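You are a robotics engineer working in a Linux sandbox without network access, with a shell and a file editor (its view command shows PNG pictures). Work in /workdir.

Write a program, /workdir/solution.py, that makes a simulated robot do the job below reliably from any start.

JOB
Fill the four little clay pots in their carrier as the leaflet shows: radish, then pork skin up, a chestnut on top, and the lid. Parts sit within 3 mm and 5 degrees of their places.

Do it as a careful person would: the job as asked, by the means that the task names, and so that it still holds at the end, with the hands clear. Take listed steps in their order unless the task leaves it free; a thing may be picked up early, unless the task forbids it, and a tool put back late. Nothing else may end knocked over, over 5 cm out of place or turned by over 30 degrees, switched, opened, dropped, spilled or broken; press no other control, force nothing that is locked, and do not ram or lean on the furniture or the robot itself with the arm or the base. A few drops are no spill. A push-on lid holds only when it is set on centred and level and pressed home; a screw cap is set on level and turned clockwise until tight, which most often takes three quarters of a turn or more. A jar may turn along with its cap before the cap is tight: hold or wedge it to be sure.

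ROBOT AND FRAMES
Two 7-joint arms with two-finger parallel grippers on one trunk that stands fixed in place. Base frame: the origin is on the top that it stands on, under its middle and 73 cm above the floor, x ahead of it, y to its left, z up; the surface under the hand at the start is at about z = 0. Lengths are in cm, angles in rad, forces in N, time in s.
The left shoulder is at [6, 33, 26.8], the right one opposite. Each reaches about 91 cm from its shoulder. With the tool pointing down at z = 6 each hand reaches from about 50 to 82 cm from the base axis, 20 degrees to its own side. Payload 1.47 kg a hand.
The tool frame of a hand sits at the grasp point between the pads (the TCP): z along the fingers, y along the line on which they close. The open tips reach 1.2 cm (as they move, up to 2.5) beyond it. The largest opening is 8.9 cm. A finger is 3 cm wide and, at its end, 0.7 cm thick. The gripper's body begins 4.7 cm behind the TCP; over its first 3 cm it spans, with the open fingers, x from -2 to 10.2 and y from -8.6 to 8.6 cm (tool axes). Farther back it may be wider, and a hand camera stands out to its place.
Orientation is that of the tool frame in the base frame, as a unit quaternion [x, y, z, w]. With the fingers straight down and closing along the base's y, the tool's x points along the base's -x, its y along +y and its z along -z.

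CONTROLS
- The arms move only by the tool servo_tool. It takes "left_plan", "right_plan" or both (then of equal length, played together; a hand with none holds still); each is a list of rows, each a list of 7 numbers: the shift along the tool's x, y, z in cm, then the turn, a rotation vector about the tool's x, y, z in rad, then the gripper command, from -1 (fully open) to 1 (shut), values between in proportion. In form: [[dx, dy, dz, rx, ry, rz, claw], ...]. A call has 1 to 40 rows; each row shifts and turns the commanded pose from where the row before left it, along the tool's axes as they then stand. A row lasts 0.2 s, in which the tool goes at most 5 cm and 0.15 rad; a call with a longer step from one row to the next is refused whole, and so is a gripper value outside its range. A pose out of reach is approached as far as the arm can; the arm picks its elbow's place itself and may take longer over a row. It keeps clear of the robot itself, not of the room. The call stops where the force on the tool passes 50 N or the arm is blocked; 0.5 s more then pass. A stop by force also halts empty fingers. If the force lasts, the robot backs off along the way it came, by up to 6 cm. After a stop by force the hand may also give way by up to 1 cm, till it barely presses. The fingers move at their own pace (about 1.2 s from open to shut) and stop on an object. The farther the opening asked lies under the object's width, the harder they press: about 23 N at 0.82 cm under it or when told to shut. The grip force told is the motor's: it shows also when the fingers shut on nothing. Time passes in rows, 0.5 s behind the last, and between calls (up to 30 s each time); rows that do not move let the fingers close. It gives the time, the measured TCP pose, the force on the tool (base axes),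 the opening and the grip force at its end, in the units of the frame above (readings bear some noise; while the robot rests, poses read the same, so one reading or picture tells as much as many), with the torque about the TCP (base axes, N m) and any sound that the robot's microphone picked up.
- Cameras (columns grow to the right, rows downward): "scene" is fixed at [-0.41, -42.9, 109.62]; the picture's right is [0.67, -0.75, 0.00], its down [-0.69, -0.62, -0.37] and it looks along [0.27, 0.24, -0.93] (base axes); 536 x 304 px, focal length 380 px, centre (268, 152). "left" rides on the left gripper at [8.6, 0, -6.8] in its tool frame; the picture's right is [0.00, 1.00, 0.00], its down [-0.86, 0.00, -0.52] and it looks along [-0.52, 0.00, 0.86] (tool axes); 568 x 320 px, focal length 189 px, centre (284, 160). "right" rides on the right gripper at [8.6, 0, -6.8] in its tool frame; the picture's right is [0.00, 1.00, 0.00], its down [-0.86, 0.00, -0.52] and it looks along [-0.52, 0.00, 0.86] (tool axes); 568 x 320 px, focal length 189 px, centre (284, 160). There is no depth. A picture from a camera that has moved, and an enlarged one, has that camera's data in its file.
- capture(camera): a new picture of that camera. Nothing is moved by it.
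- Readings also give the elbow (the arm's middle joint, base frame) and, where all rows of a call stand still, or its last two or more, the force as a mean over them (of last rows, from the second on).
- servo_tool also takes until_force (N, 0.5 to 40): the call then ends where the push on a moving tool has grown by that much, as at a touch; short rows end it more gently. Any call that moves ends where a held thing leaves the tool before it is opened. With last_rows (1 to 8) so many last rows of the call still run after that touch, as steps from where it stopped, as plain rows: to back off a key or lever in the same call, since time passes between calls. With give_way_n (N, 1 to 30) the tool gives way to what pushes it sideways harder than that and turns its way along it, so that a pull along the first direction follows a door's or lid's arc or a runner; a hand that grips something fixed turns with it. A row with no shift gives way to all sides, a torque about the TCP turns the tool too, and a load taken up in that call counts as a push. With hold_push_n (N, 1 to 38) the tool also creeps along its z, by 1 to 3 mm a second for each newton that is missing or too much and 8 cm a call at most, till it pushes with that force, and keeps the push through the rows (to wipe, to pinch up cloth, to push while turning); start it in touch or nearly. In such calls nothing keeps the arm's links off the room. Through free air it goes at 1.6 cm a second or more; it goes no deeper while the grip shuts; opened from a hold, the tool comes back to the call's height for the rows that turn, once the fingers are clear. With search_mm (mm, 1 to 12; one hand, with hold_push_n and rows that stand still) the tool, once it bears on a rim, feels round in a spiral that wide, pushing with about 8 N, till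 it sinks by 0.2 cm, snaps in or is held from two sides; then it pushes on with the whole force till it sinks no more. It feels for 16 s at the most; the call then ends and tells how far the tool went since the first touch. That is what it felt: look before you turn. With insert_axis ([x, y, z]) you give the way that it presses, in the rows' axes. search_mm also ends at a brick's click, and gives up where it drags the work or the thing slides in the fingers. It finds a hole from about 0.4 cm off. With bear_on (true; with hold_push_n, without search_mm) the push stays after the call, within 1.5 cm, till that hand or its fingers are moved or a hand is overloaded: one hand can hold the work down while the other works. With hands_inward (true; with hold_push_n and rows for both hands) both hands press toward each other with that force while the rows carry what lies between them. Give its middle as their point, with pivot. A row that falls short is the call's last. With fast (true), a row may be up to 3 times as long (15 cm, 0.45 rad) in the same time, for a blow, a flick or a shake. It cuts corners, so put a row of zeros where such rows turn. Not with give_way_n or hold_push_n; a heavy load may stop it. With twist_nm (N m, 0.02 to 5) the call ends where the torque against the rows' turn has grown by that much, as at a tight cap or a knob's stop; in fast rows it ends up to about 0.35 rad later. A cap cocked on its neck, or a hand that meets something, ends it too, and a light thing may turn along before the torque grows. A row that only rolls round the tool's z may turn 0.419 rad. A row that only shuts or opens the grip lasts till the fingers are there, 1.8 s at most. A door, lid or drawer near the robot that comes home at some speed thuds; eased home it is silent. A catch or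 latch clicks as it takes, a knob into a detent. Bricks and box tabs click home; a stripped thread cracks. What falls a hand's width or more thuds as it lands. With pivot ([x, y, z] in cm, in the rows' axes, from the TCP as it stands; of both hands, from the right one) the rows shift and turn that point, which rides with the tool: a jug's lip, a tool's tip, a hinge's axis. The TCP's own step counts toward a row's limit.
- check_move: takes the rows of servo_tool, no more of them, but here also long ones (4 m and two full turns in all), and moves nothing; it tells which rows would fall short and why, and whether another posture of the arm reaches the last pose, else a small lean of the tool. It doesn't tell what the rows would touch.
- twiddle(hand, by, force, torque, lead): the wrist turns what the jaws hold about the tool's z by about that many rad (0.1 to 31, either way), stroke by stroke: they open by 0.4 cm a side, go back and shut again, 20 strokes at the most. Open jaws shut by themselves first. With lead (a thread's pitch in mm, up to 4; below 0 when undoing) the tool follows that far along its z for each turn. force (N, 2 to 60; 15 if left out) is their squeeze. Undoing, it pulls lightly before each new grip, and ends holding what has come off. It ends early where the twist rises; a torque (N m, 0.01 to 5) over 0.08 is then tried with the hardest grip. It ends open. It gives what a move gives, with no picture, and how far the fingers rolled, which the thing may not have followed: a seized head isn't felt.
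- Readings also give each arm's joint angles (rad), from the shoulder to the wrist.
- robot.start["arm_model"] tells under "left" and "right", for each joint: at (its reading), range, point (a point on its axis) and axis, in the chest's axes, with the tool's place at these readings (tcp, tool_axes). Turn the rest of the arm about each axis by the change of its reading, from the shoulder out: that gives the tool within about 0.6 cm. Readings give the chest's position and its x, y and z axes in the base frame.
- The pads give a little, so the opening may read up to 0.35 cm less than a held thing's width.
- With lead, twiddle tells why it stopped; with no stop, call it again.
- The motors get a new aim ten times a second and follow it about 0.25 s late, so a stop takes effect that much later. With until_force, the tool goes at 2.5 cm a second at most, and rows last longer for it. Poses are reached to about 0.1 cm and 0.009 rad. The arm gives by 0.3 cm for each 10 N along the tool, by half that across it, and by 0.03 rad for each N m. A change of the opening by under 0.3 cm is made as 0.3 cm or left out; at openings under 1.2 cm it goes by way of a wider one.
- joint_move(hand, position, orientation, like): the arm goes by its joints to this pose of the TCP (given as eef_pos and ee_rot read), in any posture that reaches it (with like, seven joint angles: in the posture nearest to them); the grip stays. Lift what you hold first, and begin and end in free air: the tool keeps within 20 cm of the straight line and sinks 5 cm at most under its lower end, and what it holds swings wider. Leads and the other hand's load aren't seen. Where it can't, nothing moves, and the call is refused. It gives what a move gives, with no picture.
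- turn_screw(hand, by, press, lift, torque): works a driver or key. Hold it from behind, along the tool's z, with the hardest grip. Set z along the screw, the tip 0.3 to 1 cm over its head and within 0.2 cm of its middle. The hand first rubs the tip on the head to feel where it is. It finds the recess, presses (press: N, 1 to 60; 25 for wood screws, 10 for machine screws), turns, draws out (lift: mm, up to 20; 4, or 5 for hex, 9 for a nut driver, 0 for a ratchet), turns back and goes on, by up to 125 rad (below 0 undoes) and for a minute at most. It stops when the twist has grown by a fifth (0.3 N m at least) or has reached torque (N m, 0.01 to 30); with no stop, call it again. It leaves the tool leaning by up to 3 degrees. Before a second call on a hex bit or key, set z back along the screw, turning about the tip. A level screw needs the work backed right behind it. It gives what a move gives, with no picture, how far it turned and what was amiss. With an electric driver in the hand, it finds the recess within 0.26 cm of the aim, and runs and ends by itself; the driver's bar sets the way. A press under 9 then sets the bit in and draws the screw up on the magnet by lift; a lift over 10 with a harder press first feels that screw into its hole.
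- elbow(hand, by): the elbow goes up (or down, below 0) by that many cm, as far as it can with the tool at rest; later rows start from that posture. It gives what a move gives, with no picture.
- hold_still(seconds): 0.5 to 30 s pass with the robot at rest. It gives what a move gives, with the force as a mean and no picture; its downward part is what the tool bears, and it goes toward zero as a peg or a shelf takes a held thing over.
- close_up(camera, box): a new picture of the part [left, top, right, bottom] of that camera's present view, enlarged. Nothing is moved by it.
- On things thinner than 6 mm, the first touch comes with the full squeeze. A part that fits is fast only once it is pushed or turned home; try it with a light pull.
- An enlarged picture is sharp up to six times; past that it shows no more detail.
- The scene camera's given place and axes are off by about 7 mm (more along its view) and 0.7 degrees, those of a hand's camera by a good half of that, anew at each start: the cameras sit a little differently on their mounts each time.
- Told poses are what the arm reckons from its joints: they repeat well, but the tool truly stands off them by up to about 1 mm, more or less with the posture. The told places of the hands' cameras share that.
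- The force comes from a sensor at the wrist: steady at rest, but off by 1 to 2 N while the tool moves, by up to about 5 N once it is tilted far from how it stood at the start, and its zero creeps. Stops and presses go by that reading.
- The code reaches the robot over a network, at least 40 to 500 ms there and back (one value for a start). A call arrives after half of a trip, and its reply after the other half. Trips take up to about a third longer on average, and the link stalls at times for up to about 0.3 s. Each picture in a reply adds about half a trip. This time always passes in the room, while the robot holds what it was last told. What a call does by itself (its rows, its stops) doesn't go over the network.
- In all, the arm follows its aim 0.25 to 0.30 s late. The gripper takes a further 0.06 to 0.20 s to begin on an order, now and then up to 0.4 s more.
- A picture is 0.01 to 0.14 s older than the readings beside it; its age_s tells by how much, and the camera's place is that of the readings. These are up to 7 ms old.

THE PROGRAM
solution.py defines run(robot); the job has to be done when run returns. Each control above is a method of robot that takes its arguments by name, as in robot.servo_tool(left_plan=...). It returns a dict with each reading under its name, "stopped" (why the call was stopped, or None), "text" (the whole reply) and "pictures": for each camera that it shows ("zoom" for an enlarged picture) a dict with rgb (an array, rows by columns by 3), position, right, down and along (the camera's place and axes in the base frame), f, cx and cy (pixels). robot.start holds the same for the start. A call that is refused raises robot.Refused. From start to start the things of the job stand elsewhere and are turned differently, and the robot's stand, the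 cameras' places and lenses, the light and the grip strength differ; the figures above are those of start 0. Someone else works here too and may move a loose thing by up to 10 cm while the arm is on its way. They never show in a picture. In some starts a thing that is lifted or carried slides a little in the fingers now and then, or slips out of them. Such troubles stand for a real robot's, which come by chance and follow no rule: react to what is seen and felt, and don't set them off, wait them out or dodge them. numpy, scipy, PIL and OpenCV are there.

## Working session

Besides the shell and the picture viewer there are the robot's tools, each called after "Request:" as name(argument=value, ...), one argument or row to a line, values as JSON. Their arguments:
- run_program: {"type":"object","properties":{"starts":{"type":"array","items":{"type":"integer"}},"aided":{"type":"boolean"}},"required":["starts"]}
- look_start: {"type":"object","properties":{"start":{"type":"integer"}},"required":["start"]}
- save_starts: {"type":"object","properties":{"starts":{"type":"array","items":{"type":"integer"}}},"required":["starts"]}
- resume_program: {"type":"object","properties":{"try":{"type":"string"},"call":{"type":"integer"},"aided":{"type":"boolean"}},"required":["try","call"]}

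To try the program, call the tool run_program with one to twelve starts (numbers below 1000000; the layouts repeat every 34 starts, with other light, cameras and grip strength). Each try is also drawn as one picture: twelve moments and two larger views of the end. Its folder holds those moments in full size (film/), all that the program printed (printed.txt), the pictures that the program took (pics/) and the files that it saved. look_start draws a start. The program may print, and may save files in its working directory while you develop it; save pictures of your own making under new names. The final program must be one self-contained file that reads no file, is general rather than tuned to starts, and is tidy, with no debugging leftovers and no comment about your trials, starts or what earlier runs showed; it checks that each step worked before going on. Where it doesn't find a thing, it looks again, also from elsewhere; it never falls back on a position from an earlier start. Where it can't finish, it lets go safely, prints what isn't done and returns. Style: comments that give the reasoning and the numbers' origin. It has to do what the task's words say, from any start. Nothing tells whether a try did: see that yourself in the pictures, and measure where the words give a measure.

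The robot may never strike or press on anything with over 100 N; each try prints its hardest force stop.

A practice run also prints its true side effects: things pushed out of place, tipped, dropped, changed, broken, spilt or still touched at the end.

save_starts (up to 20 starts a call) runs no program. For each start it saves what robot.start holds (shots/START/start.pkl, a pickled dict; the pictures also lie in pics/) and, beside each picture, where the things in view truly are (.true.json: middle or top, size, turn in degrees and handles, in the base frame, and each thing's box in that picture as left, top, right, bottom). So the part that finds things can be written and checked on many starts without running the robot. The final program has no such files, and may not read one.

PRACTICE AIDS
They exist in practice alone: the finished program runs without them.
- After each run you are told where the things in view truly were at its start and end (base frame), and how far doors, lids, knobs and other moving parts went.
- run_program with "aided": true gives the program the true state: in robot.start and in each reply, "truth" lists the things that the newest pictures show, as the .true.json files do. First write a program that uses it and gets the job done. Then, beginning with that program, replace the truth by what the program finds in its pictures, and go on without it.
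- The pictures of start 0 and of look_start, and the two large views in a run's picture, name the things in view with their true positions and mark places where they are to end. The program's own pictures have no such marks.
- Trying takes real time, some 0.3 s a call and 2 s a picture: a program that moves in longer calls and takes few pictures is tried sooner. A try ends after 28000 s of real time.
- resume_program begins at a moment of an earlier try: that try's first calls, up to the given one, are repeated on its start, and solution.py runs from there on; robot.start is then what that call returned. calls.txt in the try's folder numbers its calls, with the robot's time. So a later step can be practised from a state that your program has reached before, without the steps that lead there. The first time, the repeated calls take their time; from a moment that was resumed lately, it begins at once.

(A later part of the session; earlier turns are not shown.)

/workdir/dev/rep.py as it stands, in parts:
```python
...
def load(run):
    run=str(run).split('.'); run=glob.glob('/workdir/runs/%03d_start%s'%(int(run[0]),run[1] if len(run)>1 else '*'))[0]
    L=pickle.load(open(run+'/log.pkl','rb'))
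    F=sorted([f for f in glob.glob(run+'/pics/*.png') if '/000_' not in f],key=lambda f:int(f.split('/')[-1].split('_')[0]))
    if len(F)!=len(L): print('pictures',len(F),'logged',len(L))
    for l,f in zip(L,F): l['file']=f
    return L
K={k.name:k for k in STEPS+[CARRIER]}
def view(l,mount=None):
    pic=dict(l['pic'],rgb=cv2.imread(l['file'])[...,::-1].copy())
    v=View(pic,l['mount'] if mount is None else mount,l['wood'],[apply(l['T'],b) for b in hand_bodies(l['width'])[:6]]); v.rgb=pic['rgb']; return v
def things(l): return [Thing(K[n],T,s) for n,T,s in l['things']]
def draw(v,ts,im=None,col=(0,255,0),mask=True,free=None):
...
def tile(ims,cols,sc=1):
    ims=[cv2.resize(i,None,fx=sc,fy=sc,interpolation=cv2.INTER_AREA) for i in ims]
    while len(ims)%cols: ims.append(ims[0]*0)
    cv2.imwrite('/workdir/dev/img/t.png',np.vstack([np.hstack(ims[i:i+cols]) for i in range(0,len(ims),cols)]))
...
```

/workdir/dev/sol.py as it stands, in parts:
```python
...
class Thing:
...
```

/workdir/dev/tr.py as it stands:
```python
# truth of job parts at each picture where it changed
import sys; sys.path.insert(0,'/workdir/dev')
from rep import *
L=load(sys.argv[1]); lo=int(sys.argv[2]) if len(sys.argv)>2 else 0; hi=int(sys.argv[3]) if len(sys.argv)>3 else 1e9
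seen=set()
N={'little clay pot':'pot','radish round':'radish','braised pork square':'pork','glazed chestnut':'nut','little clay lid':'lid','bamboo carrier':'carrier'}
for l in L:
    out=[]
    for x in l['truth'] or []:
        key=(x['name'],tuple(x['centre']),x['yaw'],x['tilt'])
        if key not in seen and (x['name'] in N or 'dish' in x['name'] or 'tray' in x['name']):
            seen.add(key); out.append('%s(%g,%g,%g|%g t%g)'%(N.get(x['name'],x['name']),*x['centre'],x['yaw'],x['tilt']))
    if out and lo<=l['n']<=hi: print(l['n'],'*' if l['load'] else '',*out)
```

Request:
run_program(
  starts=[3,4,5,6,7,8,9,10,11,12,13,14],
  aided=true,
)

```text
start 3: the program ran to its end; ended at 802 s after 613 calls; force stops 0; side effects: none; picture: runs/022_start3/film.png
truly, at the start (base frame, cm): bamboo carrier middle [28.7, -21.0, 1.0], turned -86.0 degrees; little clay pot middle [23.3, -1.0, 3.1], turned 14.0 degrees; radish round middle [48.0, 13.3, 1.3], turned -90.0 degrees; braised pork square middle [48.3, -20.7, 1.8], turned -89.0 degrees; glazed chestnut middle [23.4, -62.6, 1.4], turned -91.0 degrees; little clay lid middle [31.3, -50.5, 1.9], turned 106.0 degrees; little clay pot middle [15.7, 14.3, 3.1], turned 75.0 degrees; radish round middle [48.0, 6.1, 1.3], turned -90.0 degrees; braised pork square middle [47.9, -27.3, 1.8], turned -99.0 degrees; glazed chestnut middle [29.3, -62.8, 1.4], turned -41.0 degrees; little clay pot middle [36.2, -1.9, 3.1], turned -6.0 degrees; radish round middle [48.0, -1.1, 1.3], turned -90.0 degrees; braised pork square middle [47.5, -33.9, 1.8], turned -91.0 degrees; glazed chestnut middle [35.3, -62.8, 1.4], turned 9.0 degrees; little clay lid middle [33.3, -38.5, 1.9], turned -80.0 degrees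; little clay pot middle [35.0, 12.1, 3.1], turned 6.0 degrees
truly, at the end (base frame, cm): bamboo carrier middle [28.7, -21.0, 1.0], turned -86.0 degrees; little clay pot middle [34.2, -25.8, 4.1], turned 94.0 degrees; radish round middle [33.5, -15.5, 2.4], turned -125.0 degrees; braised pork square middle [23.1, -16.2, 4.4], turned -86.0 degrees; little clay lid middle [33.5, -15.4, 8.5], turned 173.0 degrees; little clay pot middle [33.5, -15.4, 4.1], turned 93.0 degrees; braised pork square middle [23.7, -26.6, 4.4], turned -86.0 degrees; little clay lid middle [34.1, -25.8, 8.5], turned 6.0 degrees; little clay pot middle [23.1, -16.0, 4.1], turned 94.0 degrees; radish round middle [23.1, -16.1, 2.4], turned -125.0 degrees; little clay lid middle [23.1, -16.1, 8.5], turned -24.0 degrees; little clay pot middle [23.7, -26.6, 4.1], turned -86.0 degrees; little clay lid middle [23.7, -26.5, 8.5], turned -130.0 degrees; drip pan middle [28.3, 47.5, 0.9], turned -90.0 degrees; chestnut dish middle [32.2, -62.6, 0.6], turned -91.0 degrees; red cake box inner wall middle [20.3, -82.2, 0.2], turned to 0.0 degrees (shut 90.0, open 0.0)
truly, parts that move: red cake box inner wall turns from 90 (shut) to 0 (open) degrees: 0 at the start, 0 to 0 on the way, 0 at the end
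done [5, 5, 5, 5] setbacks 0 time 801.9 | real 964 s

start 4: the program ran to its end; ended at 852 s after 617 calls; force stops 0; side effects: none; picture: runs/022_start4/film.png
truly, at the start (base frame, cm): bamboo carrier middle [31.1, -9.8, 1.0], turned -89.0 degrees; little clay pot middle [21.9, 8.0, 3.1], turned -12.0 degrees; radish round middle [48.0, 23.3, 1.3], turned -90.0 degrees; braised pork square middle [48.6, -10.4, 1.8], turned -90.0 degrees; glazed chestnut middle [28.6, -54.5, 1.4], turned -89.0 degrees; little clay lid middle [17.9, -32.8, 1.9], turned -84.0 degrees; radish round middle [48.0, 16.1, 1.3], turned -90.0 degrees; braised pork square middle [48.2, -16.9, 1.8], turned -100.0 degrees; glazed chestnut middle [34.6, -54.5, 1.4], turned -39.0 degrees; little clay lid middle [29.1, -42.0, 1.9], turned -94.0 degrees; little clay pot middle [35.0, 13.7, 3.1], turned -6.0 degrees; radish round middle [48.0, 8.9, 1.3], turned -90.0 degrees; braised pork square middle [47.7, -23.5, 1.8], turned -92.0 degrees; glazed chestnut middle [40.5, -54.3, 1.4], turned 11.0 degrees; little clay lid middle [34.9, -26.7, 1.9], turned -83.0 degrees; little clay pot middle [34.8, 27.6, 3.1], turned 145.0 degrees
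truly, at the end (base frame, cm): bamboo carrier middle [31.1, -9.8, 1.0], turned -89.0 degrees; little clay pot middle [36.3, -15.0, 4.1], turned 90.0 degrees; radish round middle [36.2, -4.6, 2.4], turned -132.0 degrees; braised pork square middle [25.8, -4.7, 4.4], turned -90.0 degrees; little clay lid middle [36.1, -4.5, 8.5], turned -31.0 degrees; little clay pot middle [36.2, -4.5, 4.1], turned -89.0 degrees; radish round middle [25.8, -4.8, 2.4], turned -133.0 degrees; little clay lid middle [36.3, -15.0, 8.5], turned -42.0 degrees; little clay pot middle [26.0, -15.2, 4.1], turned -89.0 degrees; little clay lid middle [25.8, -4.7, 8.5], turned -41.0 degrees; little clay pot middle [25.8, -4.8, 4.1], turned 91.0 degrees; radish round middle [25.9, -15.2, 2.4], turned -121.0 degrees; little clay lid middle [25.9, -15.1, 8.5], turned 144.0 degrees; drip pan middle [28.3, 57.5, 0.9], turned -90.0 degrees; red cake box inner wall middle [20.3, -72.2, 0.2], turned to 0.0 degrees (shut 90.0, open 0.0); knob collar middle [23.3, 44.5, 0.4], turned -90.0 degrees
truly, parts that move: red cake box inner wall turns from 90 (shut) to 0 (open) degrees: 0 at the start, 0 to 0 on the way, 0 at the end
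done [5, 5, 5, 5] setbacks 0 time 852.3 | real 1000 s

start 5: the program ran to its end; ended at 250 s after 184 calls; force stops 0; side effects: none; picture: runs/022_start5/film.png
truly, at the start (base frame, cm): bamboo carrier middle [23.8, -14.5, 1.0], turned -84.0 degrees; little clay pot middle [16.2, 6.3, 3.1], turned -14.0 degrees; radish round middle [43.0, 18.3, 1.3], turned -90.0 degrees; braised pork square middle [43.8, -16.1, 1.8], turned -87.0 degrees; glazed chestnut middle [20.4, -57.5, 1.4], turned -98.0 degrees; little clay lid middle [20.1, -33.9, 1.9], turned -76.0 degrees; little clay pot middle [4.2, 17.7, 3.1], turned -92.0 degrees; radish round middle [43.0, 11.1, 1.3], turned -90.0 degrees; braised pork square middle [43.6, -22.7, 1.8], turned -97.0 degrees; glazed chestnut middle [26.3, -58.4, 1.4], turned -48.0 degrees; little clay lid middle [19.5, -47.4, 1.9], turned -94.0 degrees; little clay pot middle [31.1, 3.6, 3.1], turned 1.0 degrees; radish round middle [43.0, 3.9, 1.3], turned -90.0 degrees; braised pork square middle [43.4, -29.3, 1.8], turned -89.0 degrees; glazed chestnut middle [32.2, -59.1, 1.4], turned 2.0 degrees; little clay lid middle [33.8, -32.5, 1.9], turned -95.0 degrees
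truly, at the end (base frame, cm): bamboo carrier middle [22.4, -20.3, 1.0], turned -66.0 degrees; little clay pot middle [29.3, -22.9, 4.1], turned -66.0 degrees; radish round middle [43.0, 18.3, 1.3], turned -90.0 degrees; braised pork square middle [43.8, -16.1, 1.8], turned -87.0 degrees; glazed chestnut middle [20.4, -57.5, 1.4], turned -98.0 degrees; little clay lid middle [21.2, -36.8, 1.9], turned -76.0 degrees; little clay pot middle [16.5, -18.1, 4.8], turned -84.0 degrees; radish round middle [43.0, 11.1, 1.3], turned -90.0 degrees; braised pork square middle [43.6, -22.7, 1.8], turned -97.0 degrees; glazed chestnut middle [26.3, -58.4, 1.4], turned -48.0 degrees; little clay lid middle [19.5, -47.4, 1.9], turned -94.0 degrees; little clay pot middle [19.9, -27.1, 4.1], turned -75.0 degrees; radish round middle [43.0, 3.9, 1.3], turned -90.0 degrees; braised pork square middle [43.4, -29.3, 1.8], turned -89.0 degrees; glazed chestnut middle [32.2, -59.1, 1.4], turned 2.0 degrees; little clay lid middle [33.8, -32.5, 1.9], turned -95.0 degrees
done [1, 1, 0, 1] setbacks 7 time 249.7 | real 277 s

start 6: the program ran to its end; ended at 265 s after 217 calls; force stops 0; side effects: none; picture: runs/022_start6/film.png
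truly, at the start (base frame, cm): bamboo carrier middle [32.3, -20.0, 1.0], turned -90.0 degrees; little clay pot middle [22.7, -0.1, 3.1], turned -33.0 degrees; radish round middle [48.0, 13.3, 1.3], turned -90.0 degrees; braised pork square middle [49.3, -19.6, 1.8], turned -86.0 degrees; glazed chestnut middle [33.0, -60.5, 1.4], turned -107.0 degrees; little clay lid middle [20.6, -36.9, 1.9], turned -103.0 degrees; little clay pot middle [22.6, 15.5, 3.1], turned 137.0 degrees; radish round middle [48.0, 6.1, 1.3], turned -90.0 degrees; braised pork square middle [49.3, -26.2, 1.8], turned -96.0 degrees; glazed chestnut middle [38.7, -62.2, 1.4], turned -57.0 degrees; little clay lid middle [8.7, -48.8, 1.9], turned -25.0 degrees; little clay pot middle [36.1, -0.1, 3.1], turned -8.0 degrees; radish round middle [48.0, -1.1, 1.3], turned -90.0 degrees; braised pork square middle [49.3, -32.8, 1.8], turned -88.0 degrees; glazed chestnut middle [44.4, -63.9, 1.4], turned -7.0 degrees; little clay lid middle [32.1, -37.5, 1.9], turned -75.0 degrees
truly, at the end (base frame, cm): bamboo carrier middle [31.3, -24.0, 1.0], turned -86.0 degrees; little clay pot middle [22.7, -0.1, 3.1], turned -33.0 degrees; braised pork square middle [49.3, -19.6, 1.8], turned -86.0 degrees; glazed chestnut middle [33.0, -60.5, 1.4], turned -107.0 degrees; little clay lid middle [20.0, -38.3, 1.9], turned -109.0 degrees; little clay pot middle [36.0, -18.5, 4.1], turned 94.0 degrees; braised pork square middle [49.3, -26.2, 1.8], turned -96.0 degrees; glazed chestnut middle [38.7, -62.2, 1.4], turned -57.0 degrees; little clay lid middle [8.7, -48.8, 1.9], turned -25.0 degrees; little clay pot middle [36.8, -29.0, 4.1], turned -86.0 degrees; radish round middle [48.0, -1.1, 1.3],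 turned -90.0 degrees; braised pork square middle [49.3, -32.8, 1.8], turned -88.0 degrees; glazed chestnut middle [44.4, -63.9, 1.4], turned -7.0 degrees; little clay lid middle [32.1, -38.6, 1.9], turned -75.0 degrees; little clay pot middle [25.9, -19.0, 4.1], turned -87.0 degrees; radish round middle [48.0, -8.3, 1.3], turned -90.0 degrees
done [1, 1, 1, 1] setbacks 7 time 265.3 | real 298 s

start 7: the program ran to its end; ended at 1080 s after 617 calls; force stops 0; side effects: none; picture: runs/022_start7/film.png
truly, at the start (base frame, cm): bamboo carrier middle [27.6, 11.2, 1.0], turned -93.0 degrees; little clay pot middle [21.7, 29.1, 3.1], turned -9.0 degrees; radish round middle [48.0, 43.3, 1.3], turned -90.0 degrees; braised pork square middle [47.9, 7.9, 1.8], turned -84.0 degrees; glazed chestnut middle [25.3, -34.5, 1.4], turned -85.0 degrees; little clay lid middle [24.2, -7.6, 1.9], turned -102.0 degrees; little clay pot middle [24.3, 41.3, 3.1], turned 16.0 degrees; radish round middle [48.0, 36.1, 1.3], turned -90.0 degrees; braised pork square middle [48.2, 1.3, 1.8], turned -94.0 degrees; glazed chestnut middle [31.2, -34.1, 1.4], turned -35.0 degrees; little clay lid middle [37.6, -21.3, 1.9], turned -81.0 degrees; little clay pot middle [37.7, 31.7, 3.1], turned 5.0 degrees; radish round middle [48.0, 28.9, 1.3], turned -90.0 degrees; braised pork square middle [48.4, -5.3, 1.8], turned -86.0 degrees; glazed chestnut middle [37.1, -33.5, 1.4], turned 15.0 degrees; little clay lid middle [37.4, -8.0, 1.9], turned -77.0 degrees
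truly, at the end (base frame, cm): bamboo carrier middle [27.6, 11.2, 1.0], turned -93.0 degrees; little clay pot middle [32.5, 5.7, 4.1], turned -93.0 degrees; radish round middle [32.7, 16.1, 2.4], turned -134.0 degrees; braised pork square middle [22.5, 16.6, 4.4], turned -93.0 degrees; little clay lid middle [33.1, 16.1, 8.5], turned -95.0 degrees; little clay pot middle [33.0, 16.1, 4.1], turned -96.0 degrees; little clay pot middle [22.1, 6.2, 4.1], turned -93.0 degrees; radish round middle [22.5, 16.7, 2.4], turned -129.0 degrees; little clay pot middle [22.5, 16.6, 4.1], turned -93.0 degrees; little clay lid middle [32.5, 5.7, 8.5], turned -2.0 degrees; red cake box right front ear middle [10.2, -57.6, 0.2], turned to -0.0 degrees (shut 90.0, open 0.0); red cake box front wall middle [20.3, -57.7, 0.2], turned to -0.0 degrees (shut 90.0, open 0.0); red cake box wall top middle [20.3, -54.9, 0.2], turned to -0.0 degrees (shut 90.0, open 0.0); knob collar middle [23.3, 57.0, 0.4], turned -90.0 degrees; red cake box inner wall middle [20.3, -52.2, 0.2], turned to 0.0 degrees (shut 90.0, open 0.0); knob collar middle [23.3, 64.5, 0.4], turned -90.0 degrees
truly, parts that move: red cake box right front ear turns from 90 (shut) to 0 (open) degrees: -0 at the start, -0 to -0 on the way, -0 at the end; red cake box front wall turns from 90 (shut) to 0 (open) degrees: -0 at the start, -0 to -0 on the way, -0 at the end; red cake box wall top turns from 90 (shut) to 0 (open) degrees: -0 at the start, -0 to -0 on the way, -0 at the end; red cake box inner wall turns from 90 (shut) to 0 (open) degrees: 0 at the start, 0 to 0 on the way, 0 at the end
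done [5, 5, 5, 5] setbacks 0 time 1079.2 | real 1225 s

start 8: the program ran to its end; ended at 933 s after 640 calls; force stops 0; side effects: none; picture: runs/022_start8/film.png
truly, at the start (base frame, cm): bamboo carrier middle [31.8, -18.7, 1.0], turned -89.0 degrees; radish round middle [48.0, 13.3, 1.3], turned -90.0 degrees; braised pork square middle [49.3, -19.6, 1.8], turned -86.0 degrees; glazed chestnut middle [23.9, -65.4, 1.4], turned -78.0 degrees; little clay lid middle [20.5, -45.2, 1.9], turned 37.0 degrees; little clay pot middle [14.9, 15.1, 3.1], turned -146.0 degrees; radish round middle [48.0, 6.1, 1.3], turned -90.0 degrees; braised pork square middle [49.3, -26.2, 1.8], turned -96.0 degrees; glazed chestnut middle [29.7, -64.3, 1.4], turned -28.0 degrees; little clay lid middle [36.5, -49.0, 1.9], turned -67.0 degrees; little clay pot middle [37.0, -0.8, 3.1], turned -11.0 degrees; radish round middle [48.0, -1.1, 1.3], turned -90.0 degrees; braised pork square middle [49.3, -32.8, 1.8], turned -88.0 degrees; glazed chestnut middle [35.5, -63.0, 1.4], turned 22.0 degrees; little clay lid middle [38.1, -35.2, 1.9], turned -92.0 degrees; little clay pot middle [30.4, 16.9, 3.1], turned 138.0 degrees
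truly, at the end (base frame, cm): bamboo carrier middle [30.5, -23.7, 1.0], turned -90.0 degrees; little clay pot middle [25.4, -29.0, 4.1], turned -90.0 degrees; radish round middle [35.8, -18.6, 2.4], turned -125.0 degrees; braised pork square middle [25.4, -28.9, 4.4], turned -89.0 degrees; little clay lid middle [35.7, -18.6, 8.5], turned 112.0 degrees; little clay pot middle [35.7, -18.7, 4.1], turned -90.0 degrees; radish round middle [25.4, -18.6, 2.4], turned -127.0 degrees; braised pork square middle [25.4, -18.6, 4.4], turned -90.0 degrees; little clay lid middle [25.5, -29.0, 8.5], turned -28.0 degrees; little clay pot middle [35.8, -28.9, 4.1], turned -90.0 degrees; little clay lid middle [25.4, -18.6, 8.5], turned -39.0 degrees; little clay pot middle [25.4, -18.5, 4.1], turned 90.0 degrees; little clay lid middle [35.9, -29.0, 8.5], turned -17.0 degrees; drip pan middle [28.3, 47.5, 0.9], turned -90.0 degrees; chestnut dish middle [32.5, -63.5, 0.6], turned -78.0 degrees; red cake box inner wall middle [20.3, -82.2, 0.2], turned to 0.0 degrees (shut 90.0, open 0.0)
truly, parts that move: red cake box inner wall turns from 90 (shut) to 0 (open) degrees: 0 at the start, 0 to 0 on the way, 0 at the end
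done [5, 5, 5, 5] setbacks 2 time 932.9 | real 1049 s

start 9: the program ran to its end; ended at 798 s after 615 calls; force stops 0; side effects: none; picture: runs/022_start9/film.png
truly, at the start (base frame, cm): bamboo carrier middle [31.8, -11.7, 1.0], turned -90.0 degrees; little clay pot middle [17.3, 6.5, 3.1], turned -10.0 degrees; radish round middle [48.0, 23.3, 1.3], turned -90.0 degrees; braised pork square middle [49.3, -9.6, 1.8], turned -86.0 degrees; glazed chestnut middle [28.1, -54.7, 1.4], turned -84.0 degrees; little clay lid middle [22.8, -29.5, 1.9], turned -89.0 degrees; radish round middle [48.0, 16.1, 1.3], turned -90.0 degrees; braised pork square middle [49.3, -16.2, 1.8], turned -96.0 degrees; glazed chestnut middle [34.0, -54.2, 1.4], turned -34.0 degrees; little clay lid middle [29.7, -40.4, 1.9], turned -69.0 degrees; little clay pot middle [31.1, 5.9, 3.1], turned -1.0 degrees; radish round middle [48.0, 8.9, 1.3], turned -90.0 degrees; braised pork square middle [49.3, -22.8, 1.8], turned -88.0 degrees; glazed chestnut middle [40.0, -53.5, 1.4], turned 16.0 degrees; little clay lid middle [38.3, -28.4, 1.9], turned -84.0 degrees; little clay pot middle [31.4, 16.0, 3.1], turned 3.0 degrees
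truly, at the end (base frame, cm): bamboo carrier middle [31.8, -11.7, 1.0], turned -90.0 degrees; little clay pot middle [26.7, -16.8, 4.1], turned -90.0 degrees; radish round middle [37.1, -6.5, 2.4], turned -132.0 degrees; braised pork square middle [26.7, -16.6, 4.4], turned -90.0 degrees; little clay lid middle [37.0, -6.5, 8.5], turned -44.0 degrees; little clay pot middle [26.6, -6.6, 4.1], turned -90.0 degrees; radish round middle [26.7, -6.6, 2.4], turned -133.0 degrees; little clay lid middle [37.2, -16.9, 8.5], turned -24.0 degrees; little clay pot middle [37.2, -16.9, 4.1], turned 90.0 degrees; little clay lid middle [26.7, -6.6, 8.5], turned -40.0 degrees; little clay pot middle [37.1, -6.4, 4.1], turned 90.0 degrees; radish round middle [26.8, -16.9, 2.4], turned -123.0 degrees; little clay lid middle [26.7, -16.8, 8.5], turned -145.0 degrees; drip pan middle [28.3, 57.5, 0.9], turned -90.0 degrees; red cake box inner wall middle [20.3, -72.2, 0.2], turned to 0.0 degrees (shut 90.0, open 0.0); knob collar middle [23.3, 44.5, 0.4], turned -90.0 degrees
truly, parts that move: red cake box inner wall turns from 90 (shut) to 0 (open) degrees: 0 at the start, 0 to 0 on the way, 0 at the end
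done [5, 5, 5, 5] setbacks 1 time 797.9 | real 948 s

start 10: the program ran to its end; ended at 902 s after 612 calls; force stops 0; side effects: none; picture: runs/022_start10/film.png
truly, at the start (base frame, cm): bamboo carrier middle [29.6, -18.9, 1.0], turned -88.0 degrees; little clay pot middle [21.9, -1.1, 3.1], turned -7.0 degrees; radish round middle [48.0, 13.3, 1.3], turned -90.0 degrees; braised pork square middle [49.3, -19.6, 1.8], turned -86.0 degrees; glazed chestnut middle [30.4, -61.9, 1.4], turned -95.0 degrees; little clay lid middle [20.6, -38.7, 1.9], turned -73.0 degrees; little clay pot middle [19.0, 15.8, 3.1], turned -76.0 degrees; radish round middle [48.0, 6.1, 1.3], turned -90.0 degrees; braised pork square middle [49.3, -26.2, 1.8], turned -96.0 degrees; glazed chestnut middle [36.4, -62.5, 1.4], turned -45.0 degrees; little clay lid middle [4.8, -47.6, 1.9], turned -91.0 degrees; little clay pot middle [37.1, -1.7, 3.1], turned -3.0 degrees; radish round middle [48.0, -1.1, 1.3], turned -90.0 degrees; braised pork square middle [49.3, -32.8, 1.8], turned -88.0 degrees; glazed chestnut middle [42.3, -63.0, 1.4], turned 5.0 degrees; little clay lid middle [35.5, -47.5, 1.9], turned -161.0 degrees
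truly, at the end (base frame, cm): bamboo carrier middle [29.6, -18.9, 1.0], turned -88.0 degrees; little clay pot middle [35.0, -23.9, 4.1], turned -88.0 degrees; radish round middle [34.8, -13.5, 2.4], turned -123.0 degrees; braised pork square middle [24.2, -13.9, 4.4], turned -88.0 degrees; little clay lid middle [34.6, -13.4, 8.5], turned -28.0 degrees; little clay pot middle [34.6, -13.4, 4.1], turned -88.0 degrees; radish round middle [35.0, -24.0, 2.4], turned -118.0 degrees; little clay lid middle [35.0, -23.9, 8.5], turned 14.0 degrees; little clay pot middle [24.5, -24.2, 4.1], turned -88.0 degrees; radish round middle [24.2, -13.9, 2.4], turned -122.0 degrees; little clay lid middle [24.3, -14.0, 8.5], turned -88.0 degrees; little clay pot middle [24.2, -13.9, 4.1], turned -88.0 degrees; radish round middle [24.4, -24.2, 2.4], turned -120.0 degrees; little clay lid middle [24.5, -24.1, 8.5], turned 147.0 degrees; drip pan middle [28.3, 47.5, 0.9], turned -90.0 degrees; red cake box inner wall middle [20.3, -82.2, 0.2], turned to 0.0 degrees (shut 90.0, open 0.0)
truly, parts that move: red cake box inner wall turns from 90 (shut) to 0 (open) degrees: 0 at the start, 0 to 0 on the way, 0 at the end
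done [5, 5, 5, 5] setbacks 0 time 901.9 | real 1037 s

start 11: the program ran to its end; ended at 856 s after 628 calls; force stops 0; side effects: none; picture: runs/022_start11/film.png
truly, at the start (base frame, cm): bamboo carrier middle [29.6, -10.2, 1.0], turned -84.0 degrees; little clay pot middle [25.9, 9.2, 3.1], turned 3.0 degrees; radish round middle [47.9, 23.9, 1.3], turned -90.0 degrees; braised pork square middle [48.5, -10.1, 1.8], turned -87.0 degrees; glazed chestnut middle [22.4, -54.1, 1.4], turned -86.0 degrees; little clay lid middle [23.0, -27.6, 1.9], turned -87.0 degrees; radish round middle [47.9, 16.7, 1.3], turned -90.0 degrees; braised pork square middle [48.3, -16.7, 1.8], turned -97.0 degrees; glazed chestnut middle [28.4, -53.8, 1.4], turned -36.0 degrees; little clay lid middle [23.8, -43.0, 1.9], turned -82.0 degrees; little clay pot middle [37.3, 8.5, 3.1], turned 4.0 degrees; radish round middle [47.9, 9.5, 1.3], turned -90.0 degrees; braised pork square middle [48.2, -23.3, 1.8], turned -89.0 degrees; glazed chestnut middle [34.3, -53.3, 1.4], turned 14.0 degrees; little clay lid middle [36.4, -28.9, 1.9], turned -109.0 degrees; little clay pot middle [35.0, 26.4, 3.1], turned -45.0 degrees
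truly, at the end (base frame, cm): bamboo carrier middle [29.6, -10.2, 1.0], turned -84.0 degrees; little clay pot middle [35.3, -14.8, 4.1], turned 97.0 degrees; radish round middle [34.3, -4.5, 2.4], turned -129.0 degrees; braised pork square middle [24.0, -5.7, 4.4], turned -84.0 degrees; little clay lid middle [34.3, -4.5, 8.5], turned -42.0 degrees; little clay pot middle [34.2, -4.5, 4.1], turned -84.0 degrees; little clay lid middle [35.3, -14.9, 8.5], turned -21.0 degrees; little clay pot middle [25.0, -16.1, 4.1], turned -83.0 degrees; radish round middle [24.0, -5.7, 2.4], turned -124.0 degrees; little clay lid middle [24.1, -5.7, 8.5], turned -61.0 degrees; little clay pot middle [24.0, -5.7, 4.1], turned -84.0 degrees; little clay lid middle [25.0, -16.2, 8.5], turned -42.0 degrees; drip pan middle [28.3, 57.5, 0.9], turned -90.0 degrees; red cake box inner wall middle [20.3, -72.2, 0.2], turned to 0.0 degrees (shut 90.0, open 0.0); knob collar middle [23.3, 44.5, 0.4], turned -90.0 degrees; chestnut dish middle [31.2, -53.4, 0.6], turned -86.0 degrees
truly, parts that move: red cake box inner wall turns from 90 (shut) to 0 (open) degrees: 0 at the start, 0 to 0 on the way, 0 at the end
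done [5, 5, 5, 5] setbacks 1 time 855.9 | real 1006 s

start 12: the program ran to its end; ended at 986 s after 619 calls; force stops 0; side effects: none; picture: runs/022_start12/film.png
truly, at the start (base frame, cm): bamboo carrier middle [29.8, -9.6, 1.0], turned -84.0 degrees; little clay pot middle [22.9, 9.5, 3.1], turned -26.0 degrees; radish round middle [48.0, 23.3, 1.3], turned -90.0 degrees; braised pork square middle [46.9, -8.5, 1.8], turned -85.0 degrees; glazed chestnut middle [21.9, -55.3, 1.4], turned -73.0 degrees; little clay lid middle [21.1, -27.6, 1.9], turned -83.0 degrees; radish round middle [48.0, 16.1, 1.3], turned -90.0 degrees; braised pork square middle [47.0, -15.1, 1.8], turned -95.0 degrees; glazed chestnut middle [27.6, -53.5, 1.4], turned -23.0 degrees; little clay lid middle [27.3, -38.7, 1.9], turned -101.0 degrees; little clay pot middle [36.3, 9.8, 3.1], turned 0.0 degrees; radish round middle [48.0, 8.9, 1.3], turned -90.0 degrees; braised pork square middle [47.1, -21.7, 1.8], turned -87.0 degrees; glazed chestnut middle [33.2, -51.7, 1.4], turned 27.0 degrees; little clay lid middle [37.3, -27.2, 1.9], turned -86.0 degrees; little clay pot middle [36.1, 24.9, 3.1], turned 113.0 degrees
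truly, at the end (base frame, cm): bamboo carrier middle [29.8, -9.6, 1.0], turned -84.0 degrees; little clay pot middle [35.5, -14.1, 4.1], turned -84.0 degrees; radish round middle [34.4, -3.8, 2.4], turned -131.0 degrees; braised pork square middle [24.1, -5.0, 4.4], turned -84.0 degrees; little clay lid middle [34.4, -3.7, 8.5], turned -53.0 degrees; little clay pot middle [34.4, -3.7, 4.1], turned 96.0 degrees; radish round middle [35.5, -14.1, 2.4], turned -128.0 degrees; little clay lid middle [35.5, -14.1, 8.5], turned -54.0 degrees; little clay pot middle [25.2, -15.3, 4.1], turned -84.0 degrees; radish round middle [23.9, -5.0, 2.4], turned -124.0 degrees; little clay lid middle [24.1, -4.9, 8.5], turned -40.0 degrees; little clay pot middle [24.1, -5.0, 4.1], turned 97.0 degrees; radish round middle [25.1, -15.4, 2.4], turned -122.0 degrees; little clay lid middle [25.2, -15.3, 8.5], turned -49.0 degrees; red cake box inner wall middle [20.3, -72.2, 0.2], turned to 0.0 degrees (shut 90.0, open 0.0); knob collar middle [23.3, 44.5, 0.4], turned -90.0 degrees
truly, parts that move: red cake box inner wall turns from 90 (shut) to 0 (open) degrees: 0 at the start, 0 to 0 on the way, 0 at the end
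done [5, 5, 5, 5] setbacks 0 time 986.2 | real 1076 s

start 13: the program ran to its end; ended at 669 s after 500 calls; force stops 0; side effects: none; picture: runs/022_start13/film.png
truly, at the start (base frame, cm): bamboo carrier middle [32.3, -10.0, 1.0], turned -90.0 degrees; little clay pot middle [24.2, 7.7, 3.1], turned 8.0 degrees; radish round middle [48.0, 23.3, 1.3], turned -90.0 degrees; braised pork square middle [49.3, -9.6, 1.8], turned -86.0 degrees; glazed chestnut middle [30.5, -56.4, 1.4], turned -71.0 degrees; little clay lid middle [27.8, -27.8, 1.9], turned -91.0 degrees; radish round middle [48.0, 16.1, 1.3], turned -90.0 degrees; braised pork square middle [49.3, -16.2, 1.8], turned -96.0 degrees; glazed chestnut middle [36.1, -54.6, 1.4], turned -21.0 degrees; little clay lid middle [31.7, -38.5, 1.9], turned -93.0 degrees; little clay pot middle [36.0, 7.1, 3.1], turned 0.0 degrees; radish round middle [48.0, 8.9, 1.3], turned -90.0 degrees; braised pork square middle [49.3, -22.8, 1.8], turned -88.0 degrees; glazed chestnut middle [41.7, -52.5, 1.4], turned 29.0 degrees; little clay lid middle [38.2, -28.7, 1.9], turned -90.0 degrees; little clay pot middle [35.7, 25.3, 3.1], turned -176.0 degrees
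truly, at the end (base frame, cm): bamboo carrier middle [32.3, -10.0, 1.0], turned -90.0 degrees; little clay pot middle [37.5, -15.1, 4.1], turned 90.0 degrees; radish round middle [37.4, -4.7, 2.4], turned -128.0 degrees; braised pork square middle [27.2, -15.2, 4.4], turned -90.0 degrees; glazed chestnut middle [30.5, -56.4, 1.4], turned -71.0 degrees; little clay lid middle [27.8, -27.8, 1.9], turned -91.0 degrees; little clay pot middle [37.5, -4.8, 4.1], turned -90.0 degrees; radish round middle [26.9, -4.7, 2.4], turned -129.0 degrees; braised pork square middle [27.0, -4.8, 4.4], turned -90.0 degrees; glazed chestnut middle [27.3, -15.2, 6.6], turned -91.0 degrees; little clay lid middle [31.7, -38.5, 1.9], turned -93.0 degrees; little clay pot middle [27.2, -15.2, 4.1], turned -90.0 degrees; radish round middle [37.5, -15.1, 2.4], turned -119.0 degrees; braised pork square middle [37.5, -4.8, 4.4], turned -90.0 degrees; little clay lid middle [38.2, -28.7, 1.9], turned -90.0 degrees; little clay pot middle [27.0, -4.8, 4.1], turned 88.0 degrees
done [3, 4, 4, 4] setbacks 7 time 668.8 | real 766 s

start 14: the program ran to its end; ended at 748 s after 538 calls; force stops 0; side effects: ck cell tipped; ck cell was pushed out of place; picture: runs/022_start14/film.png
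truly, at the start (base frame, cm): bamboo carrier middle [31.2, -19.9, 1.0], turned -89.0 degrees; little clay pot middle [22.8, -0.9, 3.1], turned -15.0 degrees; radish round middle [48.0, 13.3, 1.3], turned -90.0 degrees; braised pork square middle [48.8, -21.2, 1.8], turned -86.0 degrees; glazed chestnut middle [19.5, -64.5, 1.4], turned -81.0 degrees; little clay lid middle [26.3, -39.9, 1.9], turned -81.0 degrees; little clay pot middle [14.1, 14.1, 3.1], turned 96.0 degrees; radish round middle [48.0, 6.1, 1.3], turned -90.0 degrees; braised pork square middle [48.7, -27.8, 1.8], turned -96.0 degrees; glazed chestnut middle [25.4, -63.7, 1.4], turned -31.0 degrees; little clay lid middle [11.8, -47.4, 1.9], turned -141.0 degrees; little clay pot middle [36.0, -1.6, 3.1], turned 13.0 degrees; radish round middle [48.0, -1.1, 1.3], turned -90.0 degrees; braised pork square middle [48.7, -34.4, 1.8], turned -88.0 degrees; glazed chestnut middle [31.3, -62.6, 1.4], turned 19.0 degrees; little clay lid middle [38.1, -38.5, 1.9], turned -94.0 degrees
truly, at the end (base frame, cm): bamboo carrier middle [31.2, -19.9, 1.0], turned -89.0 degrees; little clay pot middle [36.4, -25.1, 4.1], turned -89.0 degrees; radish round middle [36.2, -14.8, 2.4], turned -120.0 degrees; braised pork square middle [25.9, -14.8, 4.4], turned -89.0 degrees; glazed chestnut middle [36.3, -25.1, 6.6], turned -87.0 degrees; little clay lid middle [26.3, -39.9, 1.9], turned -81.0 degrees; little clay pot middle [36.2, -14.7, 4.1], turned 91.0 degrees; radish round middle [25.9, -14.8, 2.4], turned -123.0 degrees; braised pork square middle [26.0, -25.0, 4.4], turned -89.0 degrees; glazed chestnut middle [36.4, -14.6, 6.6], turned -89.0 degrees; little clay lid middle [11.8, -47.4, 1.9],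 turned -141.0 degrees; little clay pot middle [26.0, -25.3, 4.1], turned 91.0 degrees; braised pork square middle [36.3, -14.7, 4.4], turned -89.0 degrees; glazed chestnut middle [33.0, -36.7, 0.9], turned 106.0 degrees; little clay lid middle [38.1, -38.6, 1.9], turned -94.0 degrees; little clay pot middle [25.9, -14.8, 4.1], turned -89.0 degrees
done [4, 3, 4, 4] setbacks 7 time 748.0 | real 832 s
```

```bash
cd /workdir; for s in 3 4 5 6 7 8 9 10 11 12 13 14; do echo "--- $s"; grep -E "SETBACK|SLID|slip at|SOUND|CHECK|^carrier|Trace|touch at" runs/022_start$s/log.txt | tail -n +2 | cut -c1-170 | head -22; done
```

```text
--- 3
--- 4
SLID
--- 5
SETBACK 86 the left arm did not get there (None)
SETBACK 124 the pot is not where it seemed to be
SLID
   CHECK 146 left hand would fall short: row 5, 6 (row 5: the arm would meet the other arm; short by 0.2 cm and 0.087 rad; no clear posture reaches the last pose from her
   CHECK 147 left hand would fall short: row 5, 6 (row 5: the arm would meet the other arm; short by 0.2 cm and 0.087 rad; no clear posture reaches the last pose from her
   CHECK 148 left hand would fall short: row 9 (row 9: the arm would meet the other arm; short by 0.1 cm and 0.07 rad; no clear posture reaches the last pose from here; i
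   CHECK 149 left hand would fall short: row 12 (row 12: the arm would meet the other arm; short by 0.1 cm and 0.07 rad; no clear posture reaches the last pose from here;
carrier [ 31.8  -16.68 -70.24   0.89]
carrier [  15.81  -32.84 -117.81   -1.5 ]
SETBACK 182 found no way to look at the pot
carrier [  15.81  -32.84 -117.81   -1.5 ]
SETBACK 182 found no way to look at the pot
carrier [  15.81  -32.84 -117.81   -1.5 ]
SETBACK 182 found no way to look at the pot
carrier [  15.81  -32.84 -117.81   -1.5 ]
SETBACK 182 found no way to look at the pot
carrier [  15.81  -32.84 -117.81   -1.5 ]
SETBACK 182 found no way to look at the pot
--- 6
carrier [ 31.01 -23.86 -88.52   1.2 ]
SLID
SETBACK 179 a pot is not where it was
SETBACK 185 a pot is not where it was
SETBACK 191 a pot is not where it was
SETBACK 197 a pot is not where it was
SETBACK 203 a pot is not where it was
SETBACK 209 a pot is not where it was
SETBACK 215 a pot is not where it was
--- 7
   CHECK 50 right hand would fall short: row 12, 13, 14 (row 12: the arm would meet the other arm; short by 1.5 cm and 0.0 rad; no clear posture reaches the last pose fro
   CHECK 51 right hand would fall short: row 11, 12, 13 (row 11: the arm would meet the other arm; short by 0.7 cm and 0.017 rad; no clear posture reaches the last pose f
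   CHECK 55 right hand would fall short: row 7, 8, 9, 10, 11, 12, 13, 14, 15, 16 (row 7: the arm would meet the other arm; short by 0.3 cm and 0.14 rad; another posture o
   CHECK 56 right hand would fall short: row 5, 6, 7, 8, 9, 10, 11, 12, 13, 14, 15, 16 (row 5: the arm would meet the other arm; short by 0.2 cm and 0.157 rad; no clear p
   CHECK 57 right hand would fall short: row 5, 6, 7, 8, 9, 10, 11, 12, 13, 14, 15, 16, 17, 18 (row 5: the arm would meet the other arm; short by 0.1 cm and 0.157 rad; an
   CHECK 284 right hand would fall short: row 13 (row 13: the arm would meet the other arm; short by 2.2 cm and 0.105 rad; no clear posture reaches the last pose from her
SLID
--- 8
slip at [34.8 -7.1  6.3] 2.0 4.5 20 [ 26.7 -24.1   8.3] time_s: 126.3 left_eef_pos: [34.81, -7.16, 8.81] left_ee_rot: [0.956, -0.292, 0.003, -0.008] left_fo
SETBACK 80 the pot slipped out of the fingers
carrier [ 30.51 -23.98 -90.15   2.01]
SETBACK 90 the pot is not where it seemed to be
SLID
--- 9
SETBACK 127 the pot is not where it seemed to be
SLID
--- 10
   CHECK 151 left hand would fall short: row 13 (row 13: the arm would meet the robot's body; short by 2.1 cm and 0.035 rad; another posture of the arm reaches the last p
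SLID
--- 11
SETBACK 158 the pot is not where it seemed to be
--- 12
   CHECK 151 left hand would fall short: row 13, 14, 15 (row 13: the arm would meet the robot's body; short by 0.8 cm and 0.0 rad; another posture of the arm reaches the 
   CHECK 156 left hand would fall short: row 7 (row 7: the arm would meet the robot's body; short by 1.1 cm and 0.035 rad; another posture of the arm reaches the last pos
   CHECK 157 left hand would fall short: row 7, 8, 9, 10, 11, 12, 13, 14 (row 7: the arm would meet the robot's body; short by 1.0 cm and 0.035 rad; another posture of th
   CHECK 158 left hand would fall short: row 6, 7, 8, 9, 10, 11, 12, 13, 14, 15, 16, 17, 18, 19, 20 (row 6: the arm would meet the robot's body; short by 1.3 cm and 0.052
   CHECK 159 left hand would fall short: row 6, 7, 8, 9, 10, 11, 12, 13, 14, 15, 16, 17, 18, 19, 20 (row 6: the arm would meet the robot's body; short by 1.3 cm and 0.07 
   CHECK 160 left hand would fall short: row 7 (row 7: the arm would meet the robot's body; short by 1.0 cm and 0.035 rad; another posture of the arm reaches the last pos
--- 13
slip at [47.5 21.8  2.4] 3.99 0.1 22 [37.4 -4.8 11.1] time_s: 345.4 left_eef_pos: [47.54, 21.75, 4.79] left_ee_rot: [-0.692, 0.722, 0.0, 0.001] left_force
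SETBACK 264 the radish slipped out of the fingers
SETBACK 488 found no way to look at the chestnut
SETBACK 490 found no way to look at the chestnut
SETBACK 492 found no way to look at the chestnut
SETBACK 494 found no way to look at the chestnut
SETBACK 496 found no way to look at the chestnut
SETBACK 498 found no way to look at the chestnut
--- 14
SLID
slip at [ 36.4 -14.8   9. ] 2.75 3.3 26 [ 36.3 -14.8  10.8] time_s: 598.2 left_eef_pos: [14.58, 58.64, 30.0] left_ee_rot: [0.966, 0.26, 0.003, 0.001] left_force
SETBACK 433 the chestnut slipped out of the fingers
SLID
SETBACK 503 the fingers did not get hold of the chestnut
SETBACK 510 the right arm did not get there (None)
SETBACK 515 the right arm did not get there (None)
SETBACK 517 the right arm did not get there (None)
SETBACK 526 found no way to take the chestnut
SETBACK 536 found no way to take the chestnut
```

```bash
cd /workdir && for s in 5 6 8; do echo "--- $s"; sed -n 5,22p runs/022_start$s/log.txt | cut -c1-170; python3 dev/tr.py 22.$s 40 135 | cut -c1-250; done
```

```text
--- 5
mount right [-0.0096  0.0329 -0.9581  0.01    0.0053  0.0058] [ 23.7  -14.53] -83.99138883991412 0.986648865153538
== pot 62 82.3
examine pot(31.00,3.61,0.00|-84 t0 s0.80) pot(31.15,3.60,0.03|1 t0 s0.85)
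gripped pot 7.89 27.4 at [31.09  3.56  5.59]
held pot shift [ 0.11  0.03 -0.16] turn [ 0.2  0.6 -0.1] score 0.70
held pot shift [0.06 0.01 0.07] turn [-0.1  0.3  0. ] score 0.76
touch True [-0.05 -0.01  0.05]
SETBACK 86 the left arm did not get there (None)
== pot 86 121.6
examine pot(16.50,6.11,0.00|-84 t0 s0.70) pot(16.19,6.21,0.05|-14 t0 s0.88)
gripped pot 7.89 27.1 at [16.2   6.21  5.61]
held pot shift [ 0.11  0.02 -0.12] turn [ 0.   0.7 -0.1] score 0.71
held pot shift [0.11 0.02 0.01] turn [-0.   0.3  0.1] score 0.76
touch True [0.07 0.02 0.06]
placed pot(29.48,-19.23,1.10|-84 t0 s0.88) off [0.09 0.05 0.1 ] yaw -0.3
== pot 114 156.8
examine pot(31.50,17.11,0.00|-84 t0 s0.88) pot(31.50,17.11,0.00|-84 t0 s0.00)
SETBACK 124 the pot is not where it seemed to be
82 * pot(19.1,-20.2,5.7|-84 t0)
90  pot(19,-20.2,4.1|-84 t0)
101  pot(16.2,6.2,3.1|-14 t0)
104 * pot(29.4,-19.2,5.8|-84 t0)
111  pot(29.5,-19.2,4.1|-84 t0)
--- 6
== pot 61 80.1
examine pot(36.00,0.16,0.00|-90 t0 s0.75) pot(35.99,-0.07,0.06|-8 t0 s0.83)
gripped pot 7.89 26.9 at [35.99 -0.    5.57]
held pot shift [ 0.07  0.04 -0.17] turn [ 0.1  0.7 -0.1] score 0.65
held pot shift [-0.14 -0.    0.03] turn [-0.  -1.2 -0.2] score 0.47
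touch True [-0.01 -0.01  1.63]
placed pot(27.15,-24.85,1.09|-77 t2 s0.28) off [-0.41  0.08  0.09] yaw 13.0
== pot 91 120.0
carrier [ 31.01 -23.86 -88.52   1.2 ]
examine pot(25.50,-18.84,1.00|-86 t0 s0.83) pot(25.62,-19.01,1.08|-84 t0 s0.84)
gripped pot 7.83 27.4 at [ 25.63 -19.06   6.58]
held pot shift [ 0.13  0.01 -0.14] turn [0.2 0.9 0.5] score 0.73
   pic 108 elbow [22. 11. 39.]
held pot shift [-0.    0.01  0.03] turn [ 0.1 -0.3 -0.1] score 0.74
touch True [-0.03  0.01 -0.01]
   pic 115 elbow [21. 11. 39.]
placed pot(36.62,-28.94,1.06|-86 t0 s0.86) off [ 0.04 -0.07  0.06] yaw 0.3
== pot 118 148.6
78  pot(36.1,0,3.1|-8 t0)
81 * carrier(31.3,-24,1|-86 t0) lid(20,-38.3,1.9|-109 t0) pot(27.2,-22.6,6|-96 t70) lid(32.1,-38.6,1.9|-75 t0)
88  pot(25.8,-19,4.1|-84 t0)
105  pot(25.7,-19.1,4.1|-84 t0)
108 * pot(36.8,-29,5.8|-86 t0)
115  pot(36.8,-29,4.1|-86 t0)
133  pot(22.5,15.4,3.1|136 t0)
--- 8
== pot 61 92.3
examine pot(37.00,-0.81,0.00|-89 t0 s0.86) pot(37.07,-0.85,0.06|-11 t0 s0.88)
gripped pot 7.88 23.0 at [37.09 -0.93  5.62]
held pot shift [ 0.05  0.02 -0.13] turn [-0.1  0.4  0.1] score 0.78
slip at [34.8 -7.1  6.3] 2.0 4.5 20 [ 26.7 -24.1   8.3] time_s: 126.3 left_eef_pos: [34.81, -7.16, 8.81] left_ee_rot: [0.956, -0.292, 0.003, -0.008] left_fo
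SETBACK 80 the pot slipped out of the fingers
== pot 80 126.3
carrier [ 30.51 -23.98 -90.15   2.01]
examine pot(17.00,-9.31,0.00|-90 t0 s0.43) pot(17.00,-9.31,0.00|-90 t0 s0.00)
SETBACK 90 the pot is not where it seemed to be
== pot 90 137.9
examine pot(29.50,-6.81,0.00|-90 t0 s0.83) pot(29.80,-7.09,0.09|-36 t0 s0.88)
gripped pot 7.88 22.8 at [29.76 -7.08  5.62]
held pot shift [ 0.09 -0.   -0.14] turn [ 0.   0.7 -0.1] score 0.80
   pic 107 elbow [20. 10. 40.]
held pot shift [ 0.03 -0.02  0.  ] turn [-0.   0.3 -0.1] score 0.78
touch True [-0.02 -0.02  0.01]
   pic 114 elbow [20. 10. 40.]
83  carrier(30.5,-23.8,1|-90 t0) pot(24.1,-10,20.4|-32 t10) lid(38,-38.3,1.9|-85 t0)
87  pot(24.3,1.3,3.1|-15 t0) pot(29.7,-7,3.1|-36 t0)
107 * pot(35.8,-28.9,5.8|-90 t0)
114  pot(35.8,-28.9,4.1|-90 t0)
134 * pot(25.4,-29,5.7|-90 t0)
```

```bash
cd /workdir && sed -n 74,84p runs/022_start8/calls.txt | tr '\n' ';'; python3 - <<'E'
import sys; sys.path.insert(0,'dev')
from rep import *
ims=[]
for r,ns in (('22.6',(78,81,88)),('22.8',(78,83,87))):
  L=load(r)
  for n in ns:
    l=min(L,key=lambda l:abs(l['n']-n)); v=view(l); ts=things(l)
    if l['load']: ts.append(Thing(K[l['load'][0]],l['T']@l['load'][1]))
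    im=draw(v,ts); cv2.putText(im,str(l['n']),(3,16),0,0.6,(0,255,255),2); ims.append(im); print(l['n'],np.round(l['T'][:3,3],1),l['width'])
tile(ims,3,1)
E
```

```text
74 111.9 s check_move;75 117.9 s servo_tool;76 120.3 s servo_tool;77 122.4 s servo_tool;78 122.7 s close_up;79 123.4 s check_move;80 126.3 s servo_tool;81 126.7 s check_move;82 129.0 s servo_tool;83 129.3 s capture;84 131.9 s servo_tool;78 [36.  -0.   5.6] 7.89
81 [ 27.  -25.2   8.2] 7.89
88 [ 27.1 -25.3  11.9] 8.88
78 [37.1 -0.9  5.6] 7.88
83 [25.9 -6.9 24.6] 0.85
87 [16.9 -3.6 11. ] 8.87
```

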